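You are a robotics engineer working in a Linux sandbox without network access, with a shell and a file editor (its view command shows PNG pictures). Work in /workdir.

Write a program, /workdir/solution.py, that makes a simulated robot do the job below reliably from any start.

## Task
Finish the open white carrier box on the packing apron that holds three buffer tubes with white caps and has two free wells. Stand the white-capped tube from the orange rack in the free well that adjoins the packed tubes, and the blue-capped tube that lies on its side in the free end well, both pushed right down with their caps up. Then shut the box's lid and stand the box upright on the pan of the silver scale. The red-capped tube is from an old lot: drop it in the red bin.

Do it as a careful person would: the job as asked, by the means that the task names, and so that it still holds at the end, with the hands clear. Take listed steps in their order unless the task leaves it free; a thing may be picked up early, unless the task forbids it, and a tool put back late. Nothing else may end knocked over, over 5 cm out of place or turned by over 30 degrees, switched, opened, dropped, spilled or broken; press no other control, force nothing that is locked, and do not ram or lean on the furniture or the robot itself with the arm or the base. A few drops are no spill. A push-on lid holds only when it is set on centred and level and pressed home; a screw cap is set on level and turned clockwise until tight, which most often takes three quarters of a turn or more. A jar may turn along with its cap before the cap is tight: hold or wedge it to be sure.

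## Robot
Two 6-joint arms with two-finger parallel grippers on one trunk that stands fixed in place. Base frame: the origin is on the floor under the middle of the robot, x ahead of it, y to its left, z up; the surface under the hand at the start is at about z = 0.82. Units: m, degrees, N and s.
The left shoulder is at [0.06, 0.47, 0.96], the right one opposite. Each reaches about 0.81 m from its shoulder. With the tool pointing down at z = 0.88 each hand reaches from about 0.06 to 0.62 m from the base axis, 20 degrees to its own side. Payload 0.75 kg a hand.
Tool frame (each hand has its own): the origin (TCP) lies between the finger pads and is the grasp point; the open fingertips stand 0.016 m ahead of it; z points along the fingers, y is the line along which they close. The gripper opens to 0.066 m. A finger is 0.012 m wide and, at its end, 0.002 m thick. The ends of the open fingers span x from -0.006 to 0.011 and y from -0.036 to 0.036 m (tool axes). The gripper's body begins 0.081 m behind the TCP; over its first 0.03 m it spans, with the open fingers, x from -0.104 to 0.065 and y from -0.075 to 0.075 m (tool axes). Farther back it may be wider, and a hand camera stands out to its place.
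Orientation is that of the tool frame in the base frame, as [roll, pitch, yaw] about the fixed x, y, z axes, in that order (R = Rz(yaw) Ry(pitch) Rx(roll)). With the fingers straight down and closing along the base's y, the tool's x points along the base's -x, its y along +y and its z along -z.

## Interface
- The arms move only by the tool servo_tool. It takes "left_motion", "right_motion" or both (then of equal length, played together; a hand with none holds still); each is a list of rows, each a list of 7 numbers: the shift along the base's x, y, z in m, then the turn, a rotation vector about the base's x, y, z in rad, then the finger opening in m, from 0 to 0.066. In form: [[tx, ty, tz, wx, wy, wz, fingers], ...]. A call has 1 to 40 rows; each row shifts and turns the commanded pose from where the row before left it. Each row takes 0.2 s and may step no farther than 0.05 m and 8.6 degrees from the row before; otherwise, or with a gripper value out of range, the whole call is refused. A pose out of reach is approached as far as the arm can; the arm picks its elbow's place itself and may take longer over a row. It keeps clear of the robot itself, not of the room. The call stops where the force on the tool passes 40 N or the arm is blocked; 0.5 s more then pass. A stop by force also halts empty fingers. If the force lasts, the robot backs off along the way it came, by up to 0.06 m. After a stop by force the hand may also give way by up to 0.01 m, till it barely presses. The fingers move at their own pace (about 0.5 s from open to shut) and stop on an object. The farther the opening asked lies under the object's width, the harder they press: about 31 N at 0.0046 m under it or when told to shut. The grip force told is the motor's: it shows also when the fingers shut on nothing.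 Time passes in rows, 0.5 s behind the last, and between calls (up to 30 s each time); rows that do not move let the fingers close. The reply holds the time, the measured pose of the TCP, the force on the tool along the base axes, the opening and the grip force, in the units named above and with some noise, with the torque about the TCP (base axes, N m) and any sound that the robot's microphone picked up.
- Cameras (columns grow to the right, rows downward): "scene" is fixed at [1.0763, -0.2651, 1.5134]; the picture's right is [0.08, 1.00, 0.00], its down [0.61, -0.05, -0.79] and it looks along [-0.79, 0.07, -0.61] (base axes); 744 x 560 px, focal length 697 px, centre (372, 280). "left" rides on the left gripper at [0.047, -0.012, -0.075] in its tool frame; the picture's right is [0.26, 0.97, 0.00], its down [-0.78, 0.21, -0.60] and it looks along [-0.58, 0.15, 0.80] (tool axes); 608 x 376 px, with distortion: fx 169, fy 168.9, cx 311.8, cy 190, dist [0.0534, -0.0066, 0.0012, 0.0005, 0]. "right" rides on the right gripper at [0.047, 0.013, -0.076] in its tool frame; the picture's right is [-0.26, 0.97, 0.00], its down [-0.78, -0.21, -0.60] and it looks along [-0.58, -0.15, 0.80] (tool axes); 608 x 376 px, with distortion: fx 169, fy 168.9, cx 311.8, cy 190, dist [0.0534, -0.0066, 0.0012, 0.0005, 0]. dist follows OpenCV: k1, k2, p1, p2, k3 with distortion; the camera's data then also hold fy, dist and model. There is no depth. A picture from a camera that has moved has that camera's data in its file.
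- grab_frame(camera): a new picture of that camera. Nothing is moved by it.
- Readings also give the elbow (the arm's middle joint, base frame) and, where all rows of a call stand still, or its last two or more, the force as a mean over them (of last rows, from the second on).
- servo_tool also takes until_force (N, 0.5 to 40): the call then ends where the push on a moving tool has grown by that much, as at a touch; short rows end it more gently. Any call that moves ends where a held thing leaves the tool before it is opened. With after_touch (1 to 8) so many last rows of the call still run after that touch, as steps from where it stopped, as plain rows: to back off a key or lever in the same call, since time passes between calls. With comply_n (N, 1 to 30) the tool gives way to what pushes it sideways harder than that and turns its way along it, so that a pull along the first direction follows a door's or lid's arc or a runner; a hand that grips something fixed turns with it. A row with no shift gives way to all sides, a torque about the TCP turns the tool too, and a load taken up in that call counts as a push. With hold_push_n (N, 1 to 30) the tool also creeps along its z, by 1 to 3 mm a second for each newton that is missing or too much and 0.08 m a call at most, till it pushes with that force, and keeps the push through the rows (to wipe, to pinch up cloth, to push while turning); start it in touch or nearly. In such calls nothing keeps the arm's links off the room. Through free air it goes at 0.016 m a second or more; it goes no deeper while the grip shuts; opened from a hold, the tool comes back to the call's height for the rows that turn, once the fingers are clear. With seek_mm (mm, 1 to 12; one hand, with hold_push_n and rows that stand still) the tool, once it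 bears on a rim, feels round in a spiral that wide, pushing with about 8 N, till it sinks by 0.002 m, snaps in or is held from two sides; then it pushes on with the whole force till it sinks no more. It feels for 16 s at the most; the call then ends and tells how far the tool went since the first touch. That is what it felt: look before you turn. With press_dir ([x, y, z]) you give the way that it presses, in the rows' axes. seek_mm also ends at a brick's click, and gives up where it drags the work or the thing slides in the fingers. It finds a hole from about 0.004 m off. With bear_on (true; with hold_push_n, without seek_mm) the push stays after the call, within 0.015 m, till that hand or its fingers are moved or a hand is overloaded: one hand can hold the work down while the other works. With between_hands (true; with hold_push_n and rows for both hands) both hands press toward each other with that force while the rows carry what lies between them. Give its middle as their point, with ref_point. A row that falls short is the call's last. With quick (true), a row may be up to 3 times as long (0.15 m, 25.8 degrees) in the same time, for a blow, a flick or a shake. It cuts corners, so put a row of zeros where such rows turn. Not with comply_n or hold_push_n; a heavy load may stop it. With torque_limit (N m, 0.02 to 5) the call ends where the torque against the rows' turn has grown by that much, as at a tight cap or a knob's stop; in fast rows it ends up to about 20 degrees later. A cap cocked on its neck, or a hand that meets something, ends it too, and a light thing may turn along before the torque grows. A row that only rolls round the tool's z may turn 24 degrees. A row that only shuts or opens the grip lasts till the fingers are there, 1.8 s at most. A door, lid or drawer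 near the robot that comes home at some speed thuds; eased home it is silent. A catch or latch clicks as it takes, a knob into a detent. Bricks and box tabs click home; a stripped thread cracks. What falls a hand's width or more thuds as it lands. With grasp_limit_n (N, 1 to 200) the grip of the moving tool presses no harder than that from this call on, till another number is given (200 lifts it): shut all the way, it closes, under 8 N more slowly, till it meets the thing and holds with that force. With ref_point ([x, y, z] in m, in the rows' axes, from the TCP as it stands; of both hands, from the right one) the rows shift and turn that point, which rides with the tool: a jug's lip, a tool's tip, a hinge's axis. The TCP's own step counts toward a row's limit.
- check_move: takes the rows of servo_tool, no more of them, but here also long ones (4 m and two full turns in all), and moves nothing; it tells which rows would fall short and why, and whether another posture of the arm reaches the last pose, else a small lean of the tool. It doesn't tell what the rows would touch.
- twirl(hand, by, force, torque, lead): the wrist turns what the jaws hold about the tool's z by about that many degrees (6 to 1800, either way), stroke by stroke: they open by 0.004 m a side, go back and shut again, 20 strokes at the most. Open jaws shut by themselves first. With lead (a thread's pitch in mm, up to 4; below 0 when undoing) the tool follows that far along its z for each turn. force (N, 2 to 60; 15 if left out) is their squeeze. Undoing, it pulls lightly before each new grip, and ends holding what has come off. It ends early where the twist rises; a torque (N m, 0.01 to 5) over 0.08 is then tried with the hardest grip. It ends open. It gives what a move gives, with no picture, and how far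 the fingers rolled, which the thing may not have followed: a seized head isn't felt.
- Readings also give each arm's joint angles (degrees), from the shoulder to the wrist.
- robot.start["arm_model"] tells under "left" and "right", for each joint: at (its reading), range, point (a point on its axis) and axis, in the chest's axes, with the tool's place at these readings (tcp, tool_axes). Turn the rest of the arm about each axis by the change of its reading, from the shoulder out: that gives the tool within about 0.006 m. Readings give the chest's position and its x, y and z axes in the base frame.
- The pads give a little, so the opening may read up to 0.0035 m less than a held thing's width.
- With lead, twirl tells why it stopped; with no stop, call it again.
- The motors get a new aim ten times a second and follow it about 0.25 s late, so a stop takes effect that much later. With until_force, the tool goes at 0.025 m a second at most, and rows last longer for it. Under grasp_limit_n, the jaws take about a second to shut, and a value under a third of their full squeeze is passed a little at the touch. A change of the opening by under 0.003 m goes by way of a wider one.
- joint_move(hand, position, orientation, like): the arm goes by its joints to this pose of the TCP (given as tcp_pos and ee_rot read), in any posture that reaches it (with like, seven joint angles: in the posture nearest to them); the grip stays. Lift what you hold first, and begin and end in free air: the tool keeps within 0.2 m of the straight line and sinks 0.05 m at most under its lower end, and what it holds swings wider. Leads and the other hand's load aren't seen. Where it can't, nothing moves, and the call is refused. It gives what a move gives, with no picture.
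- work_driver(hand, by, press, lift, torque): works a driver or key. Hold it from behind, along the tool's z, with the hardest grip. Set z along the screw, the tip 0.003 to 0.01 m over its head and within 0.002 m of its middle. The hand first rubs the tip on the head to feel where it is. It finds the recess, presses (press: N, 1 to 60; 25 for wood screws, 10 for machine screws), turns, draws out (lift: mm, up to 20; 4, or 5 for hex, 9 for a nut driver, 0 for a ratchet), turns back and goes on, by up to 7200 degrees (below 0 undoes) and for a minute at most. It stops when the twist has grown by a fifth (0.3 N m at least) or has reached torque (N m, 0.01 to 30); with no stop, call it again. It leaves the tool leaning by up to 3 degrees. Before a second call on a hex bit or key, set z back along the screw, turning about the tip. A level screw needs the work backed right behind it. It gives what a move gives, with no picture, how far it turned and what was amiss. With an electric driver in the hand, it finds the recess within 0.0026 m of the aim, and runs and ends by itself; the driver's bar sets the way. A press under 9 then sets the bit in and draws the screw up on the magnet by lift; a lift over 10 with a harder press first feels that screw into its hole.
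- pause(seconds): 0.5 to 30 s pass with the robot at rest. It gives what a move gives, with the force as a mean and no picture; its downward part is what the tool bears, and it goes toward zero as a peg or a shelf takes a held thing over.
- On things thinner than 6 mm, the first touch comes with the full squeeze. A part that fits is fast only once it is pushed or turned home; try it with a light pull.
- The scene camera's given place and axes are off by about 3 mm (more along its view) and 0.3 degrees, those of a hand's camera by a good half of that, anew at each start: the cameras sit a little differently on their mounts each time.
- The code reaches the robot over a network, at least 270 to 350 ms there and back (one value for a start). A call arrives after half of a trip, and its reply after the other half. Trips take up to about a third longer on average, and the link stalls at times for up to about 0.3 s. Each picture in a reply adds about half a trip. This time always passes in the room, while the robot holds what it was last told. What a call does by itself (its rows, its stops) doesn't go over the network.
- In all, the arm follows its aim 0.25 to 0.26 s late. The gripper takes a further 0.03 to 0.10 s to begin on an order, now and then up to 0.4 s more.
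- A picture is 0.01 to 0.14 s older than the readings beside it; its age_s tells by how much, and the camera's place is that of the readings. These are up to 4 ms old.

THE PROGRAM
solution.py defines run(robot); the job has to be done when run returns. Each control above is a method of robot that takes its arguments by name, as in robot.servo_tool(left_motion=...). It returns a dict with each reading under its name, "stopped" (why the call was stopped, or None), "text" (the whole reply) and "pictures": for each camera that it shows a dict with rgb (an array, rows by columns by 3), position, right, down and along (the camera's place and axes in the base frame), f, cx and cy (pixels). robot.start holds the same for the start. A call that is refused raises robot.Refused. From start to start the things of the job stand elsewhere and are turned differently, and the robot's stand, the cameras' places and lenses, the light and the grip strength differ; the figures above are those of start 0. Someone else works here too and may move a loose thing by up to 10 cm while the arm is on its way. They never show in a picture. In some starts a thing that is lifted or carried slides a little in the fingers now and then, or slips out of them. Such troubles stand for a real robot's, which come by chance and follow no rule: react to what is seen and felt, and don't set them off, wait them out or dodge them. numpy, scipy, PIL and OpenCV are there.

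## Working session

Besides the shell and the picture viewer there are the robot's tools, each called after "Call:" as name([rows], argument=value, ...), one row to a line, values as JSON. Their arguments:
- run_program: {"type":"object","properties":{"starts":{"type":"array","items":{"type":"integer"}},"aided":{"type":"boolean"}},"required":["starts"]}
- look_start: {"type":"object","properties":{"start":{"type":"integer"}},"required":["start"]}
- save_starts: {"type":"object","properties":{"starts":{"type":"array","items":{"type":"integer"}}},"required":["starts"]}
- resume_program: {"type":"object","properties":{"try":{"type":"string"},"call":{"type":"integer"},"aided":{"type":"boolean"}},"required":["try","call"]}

Start 0 reads:
time_s: 0.0
left_tcp_pos: [0.2863, 0.0467, 1.0745]
left_ee_rot: [179.2, -0.4, 179.9]
left_ft_force: [0.8, 0.0, 1.3]
left_wrist_torque: [0.07, 0.05, -0.03]
left_grip_width: 0.0659
left_grip_force: 0.0
left_joint angles: [61.9, 28.0, 0.0, 47.1, 0.0, 105.8, 61.8]
left_elbow: [0.1522, 0.2966, 1.1958]
right_tcp_pos: [0.3096, -0.1719, 1.1245]
right_ee_rot: [-179.5, -0.5, -180.0]
right_ft_force: [0.2, 1.0, -0.3]
right_wrist_torque: [0.01, -0.03, -0.02]
right_grip_width: 0.0659
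right_grip_force: 0.1
right_joint angles: [50.0, 8.1, 0.0, 67.3, 0.1, 105.3, 50.0]
right_elbow: [0.1288, -0.3929, 1.247]
chest position: [-0.0, 0.0001, 0.9599]
chest axes: [[1.0, -0.0002, 0.0], [0.0002, 1.0, 0.0], [0.0, 0.0, 1.0]]
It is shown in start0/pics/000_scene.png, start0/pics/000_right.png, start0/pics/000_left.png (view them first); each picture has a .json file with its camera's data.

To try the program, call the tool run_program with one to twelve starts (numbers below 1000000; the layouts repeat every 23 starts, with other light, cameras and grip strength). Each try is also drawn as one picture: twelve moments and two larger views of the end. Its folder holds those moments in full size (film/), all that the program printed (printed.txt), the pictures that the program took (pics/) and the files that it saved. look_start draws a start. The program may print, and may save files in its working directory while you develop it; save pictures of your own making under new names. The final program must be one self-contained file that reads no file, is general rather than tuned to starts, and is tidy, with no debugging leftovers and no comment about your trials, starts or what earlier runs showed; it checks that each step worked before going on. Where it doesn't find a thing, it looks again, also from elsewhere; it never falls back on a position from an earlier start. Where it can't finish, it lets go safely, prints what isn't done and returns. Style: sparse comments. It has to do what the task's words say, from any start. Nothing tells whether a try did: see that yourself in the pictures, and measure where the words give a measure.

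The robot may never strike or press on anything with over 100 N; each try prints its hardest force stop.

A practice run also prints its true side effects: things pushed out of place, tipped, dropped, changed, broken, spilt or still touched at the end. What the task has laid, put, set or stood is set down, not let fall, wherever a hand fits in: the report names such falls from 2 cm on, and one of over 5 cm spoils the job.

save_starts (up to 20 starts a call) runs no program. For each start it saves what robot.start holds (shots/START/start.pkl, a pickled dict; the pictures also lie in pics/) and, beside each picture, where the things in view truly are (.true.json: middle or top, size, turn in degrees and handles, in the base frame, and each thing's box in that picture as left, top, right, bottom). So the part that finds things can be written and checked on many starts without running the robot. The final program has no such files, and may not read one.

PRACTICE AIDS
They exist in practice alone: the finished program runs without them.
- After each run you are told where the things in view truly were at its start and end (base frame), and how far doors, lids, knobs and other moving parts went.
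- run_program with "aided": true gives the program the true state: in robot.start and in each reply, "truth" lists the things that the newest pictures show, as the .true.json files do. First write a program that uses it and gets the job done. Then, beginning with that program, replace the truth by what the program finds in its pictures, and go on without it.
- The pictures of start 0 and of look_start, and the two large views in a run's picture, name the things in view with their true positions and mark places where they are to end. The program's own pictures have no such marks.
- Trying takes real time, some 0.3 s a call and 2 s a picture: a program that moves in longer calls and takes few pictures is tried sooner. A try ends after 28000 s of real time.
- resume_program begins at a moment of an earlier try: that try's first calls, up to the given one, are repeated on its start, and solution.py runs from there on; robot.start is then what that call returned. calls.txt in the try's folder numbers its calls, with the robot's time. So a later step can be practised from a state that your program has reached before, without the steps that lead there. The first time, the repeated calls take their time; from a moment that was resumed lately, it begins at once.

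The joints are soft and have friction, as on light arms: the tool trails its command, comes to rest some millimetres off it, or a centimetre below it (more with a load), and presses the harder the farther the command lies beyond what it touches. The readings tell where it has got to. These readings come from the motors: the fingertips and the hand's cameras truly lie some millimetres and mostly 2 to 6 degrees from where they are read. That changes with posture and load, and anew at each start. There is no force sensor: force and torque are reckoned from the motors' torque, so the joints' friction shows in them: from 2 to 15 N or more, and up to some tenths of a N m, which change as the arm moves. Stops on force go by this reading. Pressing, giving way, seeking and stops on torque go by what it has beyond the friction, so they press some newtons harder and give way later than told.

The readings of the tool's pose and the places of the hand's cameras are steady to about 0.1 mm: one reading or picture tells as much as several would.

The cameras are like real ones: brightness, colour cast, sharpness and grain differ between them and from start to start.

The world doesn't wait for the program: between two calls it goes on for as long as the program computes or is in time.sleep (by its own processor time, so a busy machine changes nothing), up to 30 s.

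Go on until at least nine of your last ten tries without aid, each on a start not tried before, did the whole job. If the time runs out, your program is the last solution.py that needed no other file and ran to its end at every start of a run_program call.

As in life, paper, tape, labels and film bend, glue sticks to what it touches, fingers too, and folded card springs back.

```bash
cd /workdir; ls -laR . | head -50; cat start0/pics/*.json; nproc; free -g; python3 -c "import cv2, scipy, numpy; print(cv2.__version__, scipy.__version__, numpy.__version__)"
```

```text
.:
total 16
drwxr-xr-x  4 agent agent 4096 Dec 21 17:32 .
drwxr-xr-x 22 root  root  4096 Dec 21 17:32 ..
drwxr-xr-x  2 agent agent 4096 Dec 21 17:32 pics
drwxr-xr-x  3 agent agent 4096 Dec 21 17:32 start0

./pics:
total 8
drwxr-xr-x 2 agent agent 4096 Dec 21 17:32 .
drwxr-xr-x 4 agent agent 4096 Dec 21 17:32 ..

./start0:
total 12
drwxr-xr-x 3 agent agent 4096 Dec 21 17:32 .
drwxr-xr-x 4 agent agent 4096 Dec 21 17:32 ..
drwxr-xr-x 2 agent agent 4096 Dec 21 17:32 pics

./start0/pics:
total 1160
drwxr-xr-x 2 agent agent   4096 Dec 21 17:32 .
drwxr-xr-x 3 agent agent   4096 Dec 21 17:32 ..
-rw-r--r-- 1 agent agent    274 Jan  1  1970 000_left.json
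-rw-r--r-- 1 agent agent 297765 Jan  1  1970 000_left.png
-rw-r--r-- 1 agent agent    278 Jan  1  1970 000_right.json
-rw-r--r-- 1 agent agent 326493 Jan  1  1970 000_right.png
-rw-r--r-- 1 agent agent    198 Jan  1  1970 000_scene.json
-rw-r--r-- 1 agent agent 540457 Jan  1  1970 000_scene.png
{"position": [0.2403, 0.0323, 1.1496], "right": [-0.2546, 0.9669, 0.0148], "down": [0.7798, 0.1963, 0.5945], "along": [0.572, 0.1629, -0.804], "f": 169.0, "cx": 311.8, "cy": 190.0, "fy": 168.9, "dist": [0.0534, -0.0066, 0.0012, 0.0005, 0], "model": "radial", "age_s": 0.025}{"position": [0.264, -0.1594, 1.2003], "right": [0.2556, 0.9667, -0.0111], "down": [0.7804, -0.1996, 0.5926], "along": [0.5706, -0.1601, -0.8054], "f": 169.0, "cx": 311.8, "cy": 190.0, "fy": 168.9, "dist": [0.0534, -0.0066, 0.0012, 0.0005, 0], "model": "radial", "age_s": 0.047}{"position": [1.0763, -0.2651, 1.5134], "right": [0.0836, 0.9965, 0.0], "down": [0.6069, -0.0509, -0.7931], "along": [-0.7903, 0.0663, -0.6091], "f": 697.3, "cx": 372.0, "cy": 280.0, "age_s": 0.091}2
               total        used        free      shared  buff/cache   available
Mem:               3           0           3           0           0           3
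Swap:              0           0           0
4.12.0 1.16.1 2.3.5
```

View /workdir/start0/pics/000_scene.png

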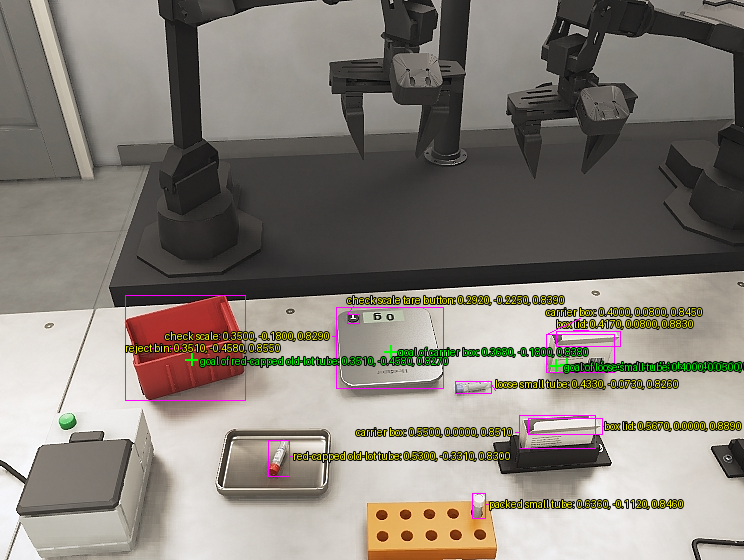

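View /workdir/start0/pics/000_right.png

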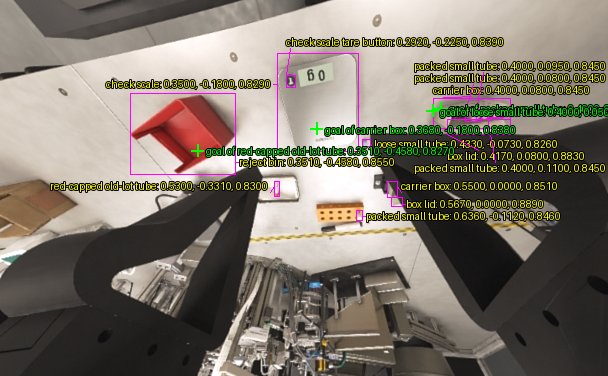

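View /workdir/start0/pics/000_left.png

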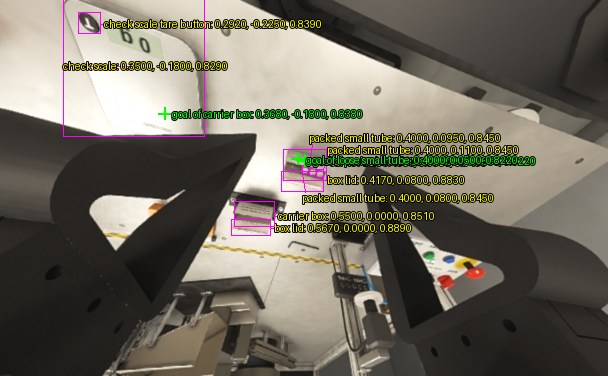

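Call:
save_starts(starts=[0,1,2,3,4,5,6,7,8,9,10,11,12,13,14,15,16,17,18,19])

```text
shots/0: start.pkl, pics/000_scene.true.json, pics/000_right.true.json, pics/000_left.true.json
shots/1: start.pkl, pics/000_scene.true.json, pics/000_right.true.json, pics/000_left.true.json
shots/2: start.pkl, pics/000_scene.true.json, pics/000_right.true.json, pics/000_left.true.json
shots/3: start.pkl, pics/000_scene.true.json, pics/000_right.true.json, pics/000_left.true.json
shots/4: start.pkl, pics/000_scene.true.json, pics/000_right.true.json, pics/000_left.true.json
shots/5: start.pkl, pics/000_scene.true.json, pics/000_right.true.json, pics/000_left.true.json
shots/6: start.pkl, pics/000_scene.true.json, pics/000_right.true.json, pics/000_left.true.json
shots/7: start.pkl, pics/000_scene.true.json, pics/000_right.true.json, pics/000_left.true.json
shots/8: start.pkl, pics/000_scene.true.json, pics/000_right.true.json, pics/000_left.true.json
shots/9: start.pkl, pics/000_scene.true.json, pics/000_right.true.json, pics/000_left.true.json
shots/10: start.pkl, pics/000_scene.true.json, pics/000_right.true.json, pics/000_left.true.json
shots/11: start.pkl, pics/000_scene.true.json, pics/000_right.true.json, pics/000_left.true.json
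shots/12: start.pkl, pics/000_scene.true.json, pics/000_right.true.json, pics/000_left.true.json
shots/13: start.pkl, pics/000_scene.true.json, pics/000_right.true.json, pics/000_left.true.json
shots/14: start.pkl, pics/000_scene.true.json, pics/000_right.true.json, pics/000_left.true.json
shots/15: start.pkl, pics/000_scene.true.json, pics/000_right.true.json, pics/000_left.true.json
shots/16: start.pkl, pics/000_scene.true.json, pics/000_right.true.json, pics/000_left.true.json
shots/17: start.pkl, pics/000_scene.true.json, pics/000_right.true.json, pics/000_left.true.json
shots/18: start.pkl, pics/000_scene.true.json, pics/000_right.true.json, pics/000_left.true.json
shots/19: start.pkl, pics/000_scene.true.json, pics/000_right.true.json, pics/000_left.true.json
```

Call:
save_starts(starts=[20,21,22,23,24,25,26,27,28,29,30,31,32,33,34,35,36,37,38,39])

```text
shots/20: start.pkl, pics/000_scene.true.json, pics/000_right.true.json, pics/000_left.true.json
shots/21: start.pkl, pics/000_scene.true.json, pics/000_right.true.json, pics/000_left.true.json
shots/22: start.pkl, pics/000_scene.true.json, pics/000_right.true.json, pics/000_left.true.json
shots/23: start.pkl, pics/000_scene.true.json, pics/000_right.true.json, pics/000_left.true.json
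shots/24: start.pkl, pics/000_scene.true.json, pics/000_right.true.json, pics/000_left.true.json
shots/25: start.pkl, pics/000_scene.true.json, pics/000_right.true.json, pics/000_left.true.json
shots/26: start.pkl, pics/000_scene.true.json, pics/000_right.true.json, pics/000_left.true.json
shots/27: start.pkl, pics/000_scene.true.json, pics/000_right.true.json, pics/000_left.true.json
shots/28: start.pkl, pics/000_scene.true.json, pics/000_right.true.json, pics/000_left.true.json
shots/29: start.pkl, pics/000_scene.true.json, pics/000_right.true.json, pics/000_left.true.json
shots/30: start.pkl, pics/000_scene.true.json, pics/000_right.true.json, pics/000_left.true.json
shots/31: start.pkl, pics/000_scene.true.json, pics/000_right.true.json, pics/000_left.true.json
shots/32: start.pkl, pics/000_scene.true.json, pics/000_right.true.json, pics/000_left.true.json
shots/33: start.pkl, pics/000_scene.true.json, pics/000_right.true.json, pics/000_left.true.json
shots/34: start.pkl, pics/000_scene.true.json, pics/000_right.true.json, pics/000_left.true.json
shots/35: start.pkl, pics/000_scene.true.json, pics/000_right.true.json, pics/000_left.true.json
shots/36: start.pkl, pics/000_scene.true.json, pics/000_right.true.json, pics/000_left.true.json
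shots/37: start.pkl, pics/000_scene.true.json, pics/000_right.true.json, pics/000_left.true.json
shots/38: start.pkl, pics/000_scene.true.json, pics/000_right.true.json, pics/000_left.true.json
shots/39: start.pkl, pics/000_scene.true.json, pics/000_right.true.json, pics/000_left.true.json
```

```bash
cd /workdir; ls -R shots/0; cat shots/0/pics/000_scene.true.json; echo; python3 -c "
import pickle
s=pickle.load(open('shots/0/start.pkl','rb'))
for k,v in s.items():
    if k!='pictures': print(k,v)
for k,v in s['pictures'].items(): print(k,{a:(b if a!='rgb' else b.shape) for a,b in v.items()})
"
```

```text
shots/0:
pics
start.pkl

shots/0/pics:
000_left.json
000_left.png
000_left.true.json
000_right.json
000_right.png
000_right.true.json
000_scene.json
000_scene.png
000_scene.true.json
{"time_s": 0.0, "things": [{"name": "packed small tube", "centre": [0.636, -0.112, 0.846], "size": [0.013, 0.013, 0.047], "yaw": -90.0, "tilt": 0, "foot_top_z": [0.823, 0.87], "box": [472, 493, 485, 518]}, {"name": "fourth well of the carrier box in dial pocket 3", "top": [0.4, 0.065, 0.822], "size": [0.012, 0.012], "yaw": -90.0}, {"name": "loose small tube", "centre": [0.433, -0.073, 0.826], "size": [0.013, 0.013, 0.047], "yaw": 0.0, "tilt": 88, "foot_top_z": [0.817, 0.834], "box": [455, 381, 491, 393]}, {"name": "last well of the carrier box in dial pocket 3", "top": [0.4, 0.05, 0.822], "size": [0.012, 0.012], "yaw": -90.0}, {"name": "box lid", "centre": [0.417, 0.08, 0.883], "handles": [[0.423, 0.08, 0.89]], "moves": "turns", "axis": [0.0, 1.0, 0.0], "pivot": [0.411, 0.08, 0.871], "now": 120.0, "shut_open": [0.0, 115.0], "box": [556, 331, 620, 346]}, {"name": "carrier box", "centre": [0.4, 0.08, 0.845], "size": [0.08, 0.022, 0.051], "yaw": -90.0, "tilt": 0, "foot_top_z": [0.82, 0.871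], "box": [546, 334, 614, 372]}, {"name": "check scale pan", "top": [0.368, -0.18, 0.838], "size": [0.116, 0.075], "yaw": -90.0}, {"name": "red-capped old-lot tube", "centre": [0.53, -0.331, 0.83], "size": [0.013, 0.013, 0.047], "yaw": -101.0, "tilt": 88, "foot_top_z": [0.821, 0.838], "box": [268, 440, 289, 476]}, {"name": "reject bin", "centre": [0.351, -0.458, 0.855], "size": [0.1, 0.14, 0.07], "yaw": 18.0, "tilt": 0, "foot_top_z": [0.82, 0.89], "handles": [[0.371, -0.522, 0.854]], "box": [125, 295, 245, 400]}, {"name": "packed small tube", "centre": [0.4, 0.08, 0.845], "size": [0.013, 0.013, 0.047], "yaw": -16.0, "tilt": 0, "foot_top_z": [0.822, 0.869]}, {"name": "packed small tube", "centre": [0.4, 0.095, 0.845], "size": [0.013, 0.013, 0.047], "yaw": -53.0, "tilt": 0, "foot_top_z": [0.822, 0.869]}, {"name": "packed small tube", "centre": [0.4, 0.11, 0.845], "size": [0.013, 0.013, 0.047], "yaw": -90.0, "tilt": 0, "foot_top_z": [0.822, 0.869]}, {"name": "check scale tare button", "centre": [0.292, -0.225, 0.839], "handles": [[0.292, -0.225, 0.841]], "moves": "slides", "axis": [0.0, 0.0, -1.0], "now": -0.0, "shut_open": [0.0, 0.002], "box": [347, 314, 359, 323]}, {"name": "check scale", "centre": [0.35, -0.18, 0.829], "size": [0.14, 0.155, 0.018], "yaw": -90.0, "tilt": 0, "foot_top_z": [0.82, 0.838], "box": [336, 307, 443, 388]}, {"name": "box lid", "centre": [0.567, 0.0, 0.889], "handles": [[0.573, 0.0, 0.896]], "moves": "turns", "axis": [0.0, 1.0, 0.0], "pivot": [0.561, 0.0, 0.877], "now": 120.0, "shut_open": [0.0, 115.0], "box": [528, 418, 602, 434]}, {"name": "carrier box", "centre": [0.55, 0.0, 0.851], "size": [0.08, 0.022, 0.051], "yaw": -90.0, "tilt": 0, "foot_top_z": [0.826, 0.877], "box": [519, 415, 595, 448]}]}
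stopped None
text time_s: 0.0
left_tcp_pos: [0.2863, 0.0467, 1.0745]
left_ee_rot: [179.2, -0.4, 179.9]
left_ft_force: [0.8, 0.0, 1.3]
left_wrist_torque: [0.07, 0.05, -0.03]
left_grip_width: 0.0659
left_grip_force: 0.0
left_joint angles: [61.9, 28.0, 0.0, 47.1, 0.0, 105.8, 61.8]
left_elbow: [0.1522, 0.2966, 1.1958]
right_tcp_pos: [0.3096, -0.1719, 1.1245]
right_ee_rot: [-179.5, -0.5, -180.0]
right_ft_force: [0.2, 1.0, -0.3]
right_wrist_torque: [0.01, -0.03, -0.02]
right_grip_width: 0.0659
right_grip_force: 0.1
right_joint angles: [50.0, 8.1, 0.0, 67.3, 0.1, 105.3, 50.0]
right_elbow: [0.1288, -0.3929, 1.247]
chest position: [-0.0, 0.0001, 0.9599]
chest axes: [[1.0, -0.0002, 0.0], [0.0002, 1.0, 0.0], [0.0, 0.0, 1.0]]
time_s 0.0
left_tcp_pos [0.2863, 0.0467, 1.0745]
left_ee_rot [179.2, -0.4, 179.9]
left_ft_force [0.8, 0.0, 1.3]
left_wrist_torque [0.07, 0.05, -0.03]
left_grip_width 0.0659
left_grip_force 0.0
left_joint angles [61.9, 28.0, 0.0, 47.1, 0.0, 105.8, 61.8]
left_elbow [0.1522, 0.2966, 1.1958]
right_tcp_pos [0.3096, -0.1719, 1.1245]
right_ee_rot [-179.5, -0.5, -180.0]
right_ft_force [0.2, 1.0, -0.3]
right_wrist_torque [0.01, -0.03, -0.02]
right_grip_width 0.0659
right_grip_force 0.1
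right_joint angles [50.0, 8.1, 0.0, 67.3, 0.1, 105.3, 50.0]
right_elbow [0.1288, -0.3929, 1.247]
chest position [-0.0, 0.0001, 0.9599]
chest axes [[1.0, -0.0002, 0.0], [0.0002, 1.0, 0.0], [0.0, 0.0, 1.0]]
arm_model {'left': {'at': [61.88, 27.96, 0.0, 47.14, 0.01, 105.79, 61.76], 'range': [[-175.0, 175.0], [-104.0, 70.0], [0.0, 0.0], [2.0, 178.0], [-175.0, 175.0], [-105.0, 126.0], [-175.0, 175.0]], 'point': [[0.06, 0.47, -0.0481], [0.06, 0.47, 0.0], [0.06, 0.47, 0.0], [0.1511, 0.2996, 0.2371], [0.2422, 0.1291, 0.2885], [0.2877, 0.0439, 0.3142], [0.2869, 0.0453, 0.2095]], 'axis': [[0.0, 0.0, -1.0], [0.882, 0.4713, 0.0], [0.0, 0.0, 0.0], [0.882, 0.4713, 0.0], [-0.4554, 0.8523, -0.2571], [0.882, 0.4712, -0.0002], [0.0075, -0.0137, 0.9999]], 'slides': [False, False, False, False, False, False, False], 'tcp': [0.2863, 0.0466, 0.1145], 'tool_axes': [[-1.0, 0.0013, 0.0067], [0.0014, 0.9999, 0.0137], [-0.0067, 0.0137, -0.9999]]}, 'right': {'at': [50.01, 8.09, 0.0, 67.32, 0.09, 105.33, 49.99], 'range': [[-175.0, 175.0], [-104.0, 70.0], [0.0, 0.0], [2.0, 178.0], [-175.0, 175.0], [-105.0, 126.0], [-175.0, 175.0]], 'point': [[0.06, -0.47, -0.048], [0.06, -0.47, 0.0], [0.06, -0.47, 0.0], [0.125, -0.3925, 0.2886], [0.2494, -0.2442, 0.339], [0.3116, -0.1701, 0.3642], [0.3106, -0.171, 0.2595]], 'axis': [[0.0, 0.0, 1.0], [-0.7661, 0.6427, 0.0], [0.0, 0.0, 0.0], [-0.7661, 0.6427, 0.0], [0.6219, 0.7414, 0.252], [-0.7664, 0.6424, 0.0016], [-0.0095, -0.0089, -0.9999]], 'slides': [False, False, False, False, False, False, False], 'tcp': [0.3098, -0.1719, 0.1645], 'tool_axes': [[-1.0, 0.0, 0.0087], [0.0, 1.0, -0.0089], [-0.0087, -0.0089, -0.9999]]}}
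scene {'position': array([ 1.0763, -0.2651,  1.5134]), 'right': array([0.0836, 0.9965, 0.    ]), 'down': array([ 0.6069, -0.0509, -0.7931]), 'along': array([-0.7903,  0.0663, -0.6091]), 'f': 697.3, 'cx': 372.0, 'cy': 280.0, 'age_s': 0.091, 'rgb': (560, 744, 3)}
right {'position': array([ 0.264 , -0.1594,  1.2003]), 'right': array([ 0.2556,  0.9667, -0.0111]), 'down': array([ 0.7804, -0.1996,  0.5926]), 'along': array([ 0.5706, -0.1601, -0.8054]), 'f': 169.0, 'cx': 311.8, 'cy': 190.0, 'fy': 168.9, 'dist': array([ 0.0534, -0.0066,  0.0012,  0.0005,  0.    ]), 'model': 'radial', 'age_s': 0.047, 'rgb': (376, 608, 3)}
left {'position': array([0.2403, 0.0323, 1.1496]), 'right': array([-0.2546,  0.9669,  0.0148]), 'down': array([0.7798, 0.1963, 0.5945]), 'along': array([ 0.572 ,  0.1629, -0.804 ]), 'f': 169.0, 'cx': 311.8, 'cy': 190.0, 'fy': 168.9, 'dist': array([ 0.0534, -0.0066,  0.0012,  0.0005,  0.    ]), 'model': 'radial', 'age_s': 0.025, 'rgb': (376, 608, 3)}
```

View /workdir/shots/0/pics/000_scene.png

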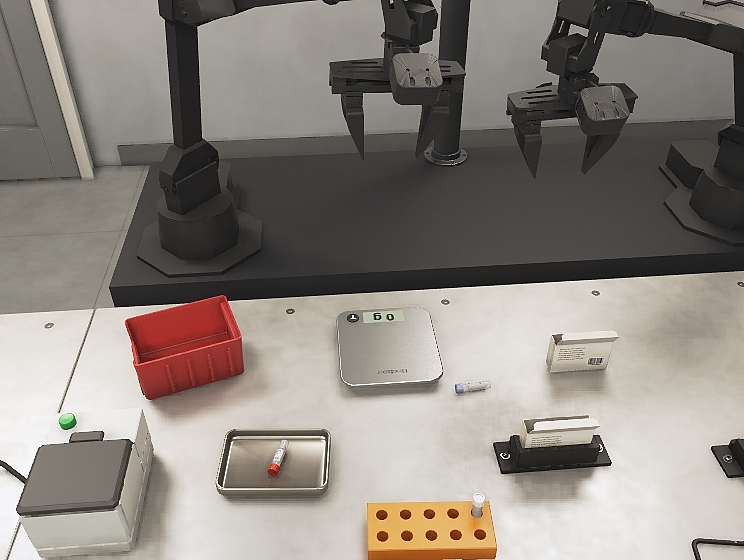

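```bash
cd /workdir; mkdir -p tools v; cat > tools/mont.py <<'E'
import sys, cv2, numpy as np
def mont(ims, cols, out=None):
    h=max(i.shape[0] for i in ims); w=max(i.shape[1] for i in ims)
    rows=(len(ims)+cols-1)//cols
    M=np.zeros((rows*h,cols*w,3),np.uint8)
    for k,i in enumerate(ims):
        M[k//cols*h:k//cols*h+i.shape[0],k%cols*w:k%cols*w+i.shape[1]]=i
    if out: cv2.imwrite(out,M)
    return M
def lab(im,t,c=(0,255,255)):
    im=im.copy(); cv2.putText(im,str(t),(3,14),0,0.5,(0,0,0),3); cv2.putText(im,str(t),(3,14),0,0.5,c,1); return im
E
python3 -c "
import sys; sys.path.insert(0,'tools')
from mont import *
for a,b in ((0,12),(12,24)):
    mont([lab(cv2.imread(f'shots/{i}/pics/000_scene.png')[200:],i) for i in range(a,b)],3,f'v/m{a}.png')
"
python3 - <<'E'
import json
for i in range(0,26):
    T={}
    things=[]
    for c in ('scene','left','right'):
        for t in json.load(open(f'/workdir/shots/{i}/pics/000_{c}.true.json'))['things']:
            t.pop('box',None)
            if t not in things: things.append(t)
    print('---',i)
    for t in things:
        if 'well' in t['name'] or 'button' in t['name']: continue
        p=t.get('centre',t.get('top'))
        print('  ',t['name'][:18],p,t.get('yaw',''),t.get('now',''),t.get('axis','')) if i<4 else None
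E
```

```text
--- 0
   packed small tube [0.636, -0.112, 0.846] -90.0  
   loose small tube [0.433, -0.073, 0.826] 0.0  
   box lid [0.417, 0.08, 0.883]  120.0 [0.0, 1.0, 0.0]
   carrier box [0.4, 0.08, 0.845] -90.0  
   check scale pan [0.368, -0.18, 0.838] -90.0  
   red-capped old-lot [0.53, -0.331, 0.83] -101.0  
   reject bin [0.351, -0.458, 0.855] 18.0  
   packed small tube [0.4, 0.08, 0.845] -16.0  
   packed small tube [0.4, 0.095, 0.845] -53.0  
   packed small tube [0.4, 0.11, 0.845] -90.0  
   check scale [0.35, -0.18, 0.829] -90.0  
   box lid [0.567, 0.0, 0.889]  120.0 [0.0, 1.0, 0.0]
   carrier box [0.55, 0.0, 0.851] -90.0  
--- 1
   packed small tube [0.636, -0.112, 0.846] -90.0  
   loose small tube [0.433, -0.073, 0.826] 0.0  
   box lid [0.417, 0.08, 0.883]  120.0 [0.0, 1.0, 0.0]
   carrier box [0.4, 0.08, 0.845] -90.0  
   check scale pan [0.368, -0.18, 0.838] -90.0  
   red-capped old-lot [0.53, -0.331, 0.83] -101.0  
   reject bin [0.326, -0.339, 0.855] 113.0  
   packed small tube [0.4, 0.11, 0.845] -90.0  
   packed small tube [0.4, 0.095, 0.845] -53.0  
   packed small tube [0.4, 0.08, 0.845] -16.0  
   check scale [0.35, -0.18, 0.829] -90.0  
   steel tray [0.535, -0.335, 0.828] -95.0  
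   box lid [0.567, 0.0, 0.889]  120.0 [0.0, 1.0, 0.0]
--- 2
   packed small tube [0.636, -0.162, 0.846] -90.0  
   loose small tube [0.433, -0.123, 0.826] 0.0  
   box lid [0.417, 0.03, 0.883]  120.0 [0.0, 1.0, 0.0]
   carrier box [0.4, 0.03, 0.845] -90.0  
   check scale pan [0.368, -0.23, 0.838] -90.0  
   red-capped old-lot [0.53, -0.381, 0.83] -101.0  
   reject bin [0.293, -0.427, 0.855] 27.0  
   packed small tube [0.4, 0.045, 0.845] -53.0  
   packed small tube [0.4, 0.06, 0.845] -90.0  
   packed small tube [0.4, 0.03, 0.845] -16.0  
   check scale [0.35, -0.23, 0.829] -90.0  
   box lid [0.567, -0.05, 0.889]  120.0 [0.0, 1.0, 0.0]
   carrier box [0.55, -0.05, 0.851] -90.0  
--- 3
   packed small tube [0.636, -0.062, 0.846] -90.0  
   loose small tube [0.433, -0.023, 0.826] 0.0  
   box lid [0.417, 0.13, 0.883]  120.0 [0.0, 1.0, 0.0]
   carrier box [0.4, 0.13, 0.845] -90.0  
   check scale pan [0.368, -0.13, 0.838] -90.0  
   red-capped old-lot [0.53, -0.281, 0.83] -101.0  
   reject bin [0.298, -0.388, 0.855] -175.0  
   check scale [0.35, -0.13, 0.829] -90.0  
   packed small tube [0.4, 0.13, 0.845] -16.0  
   packed small tube [0.4, 0.145, 0.845] -53.0  
   packed small tube [0.4, 0.16, 0.845] -90.0  
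   box lid [0.567, 0.05, 0.889]  120.0 [0.0, 1.0, 0.0]
   carrier box [0.55, 0.05, 0.851] -90.0  
--- 4
--- 5
--- 6
--- 7
--- 8
--- 9
--- 10
--- 11
--- 12
--- 13
--- 14
--- 15
--- 16
--- 17
--- 18
--- 19
--- 20
--- 21
--- 22
--- 23
--- 24
--- 25
```

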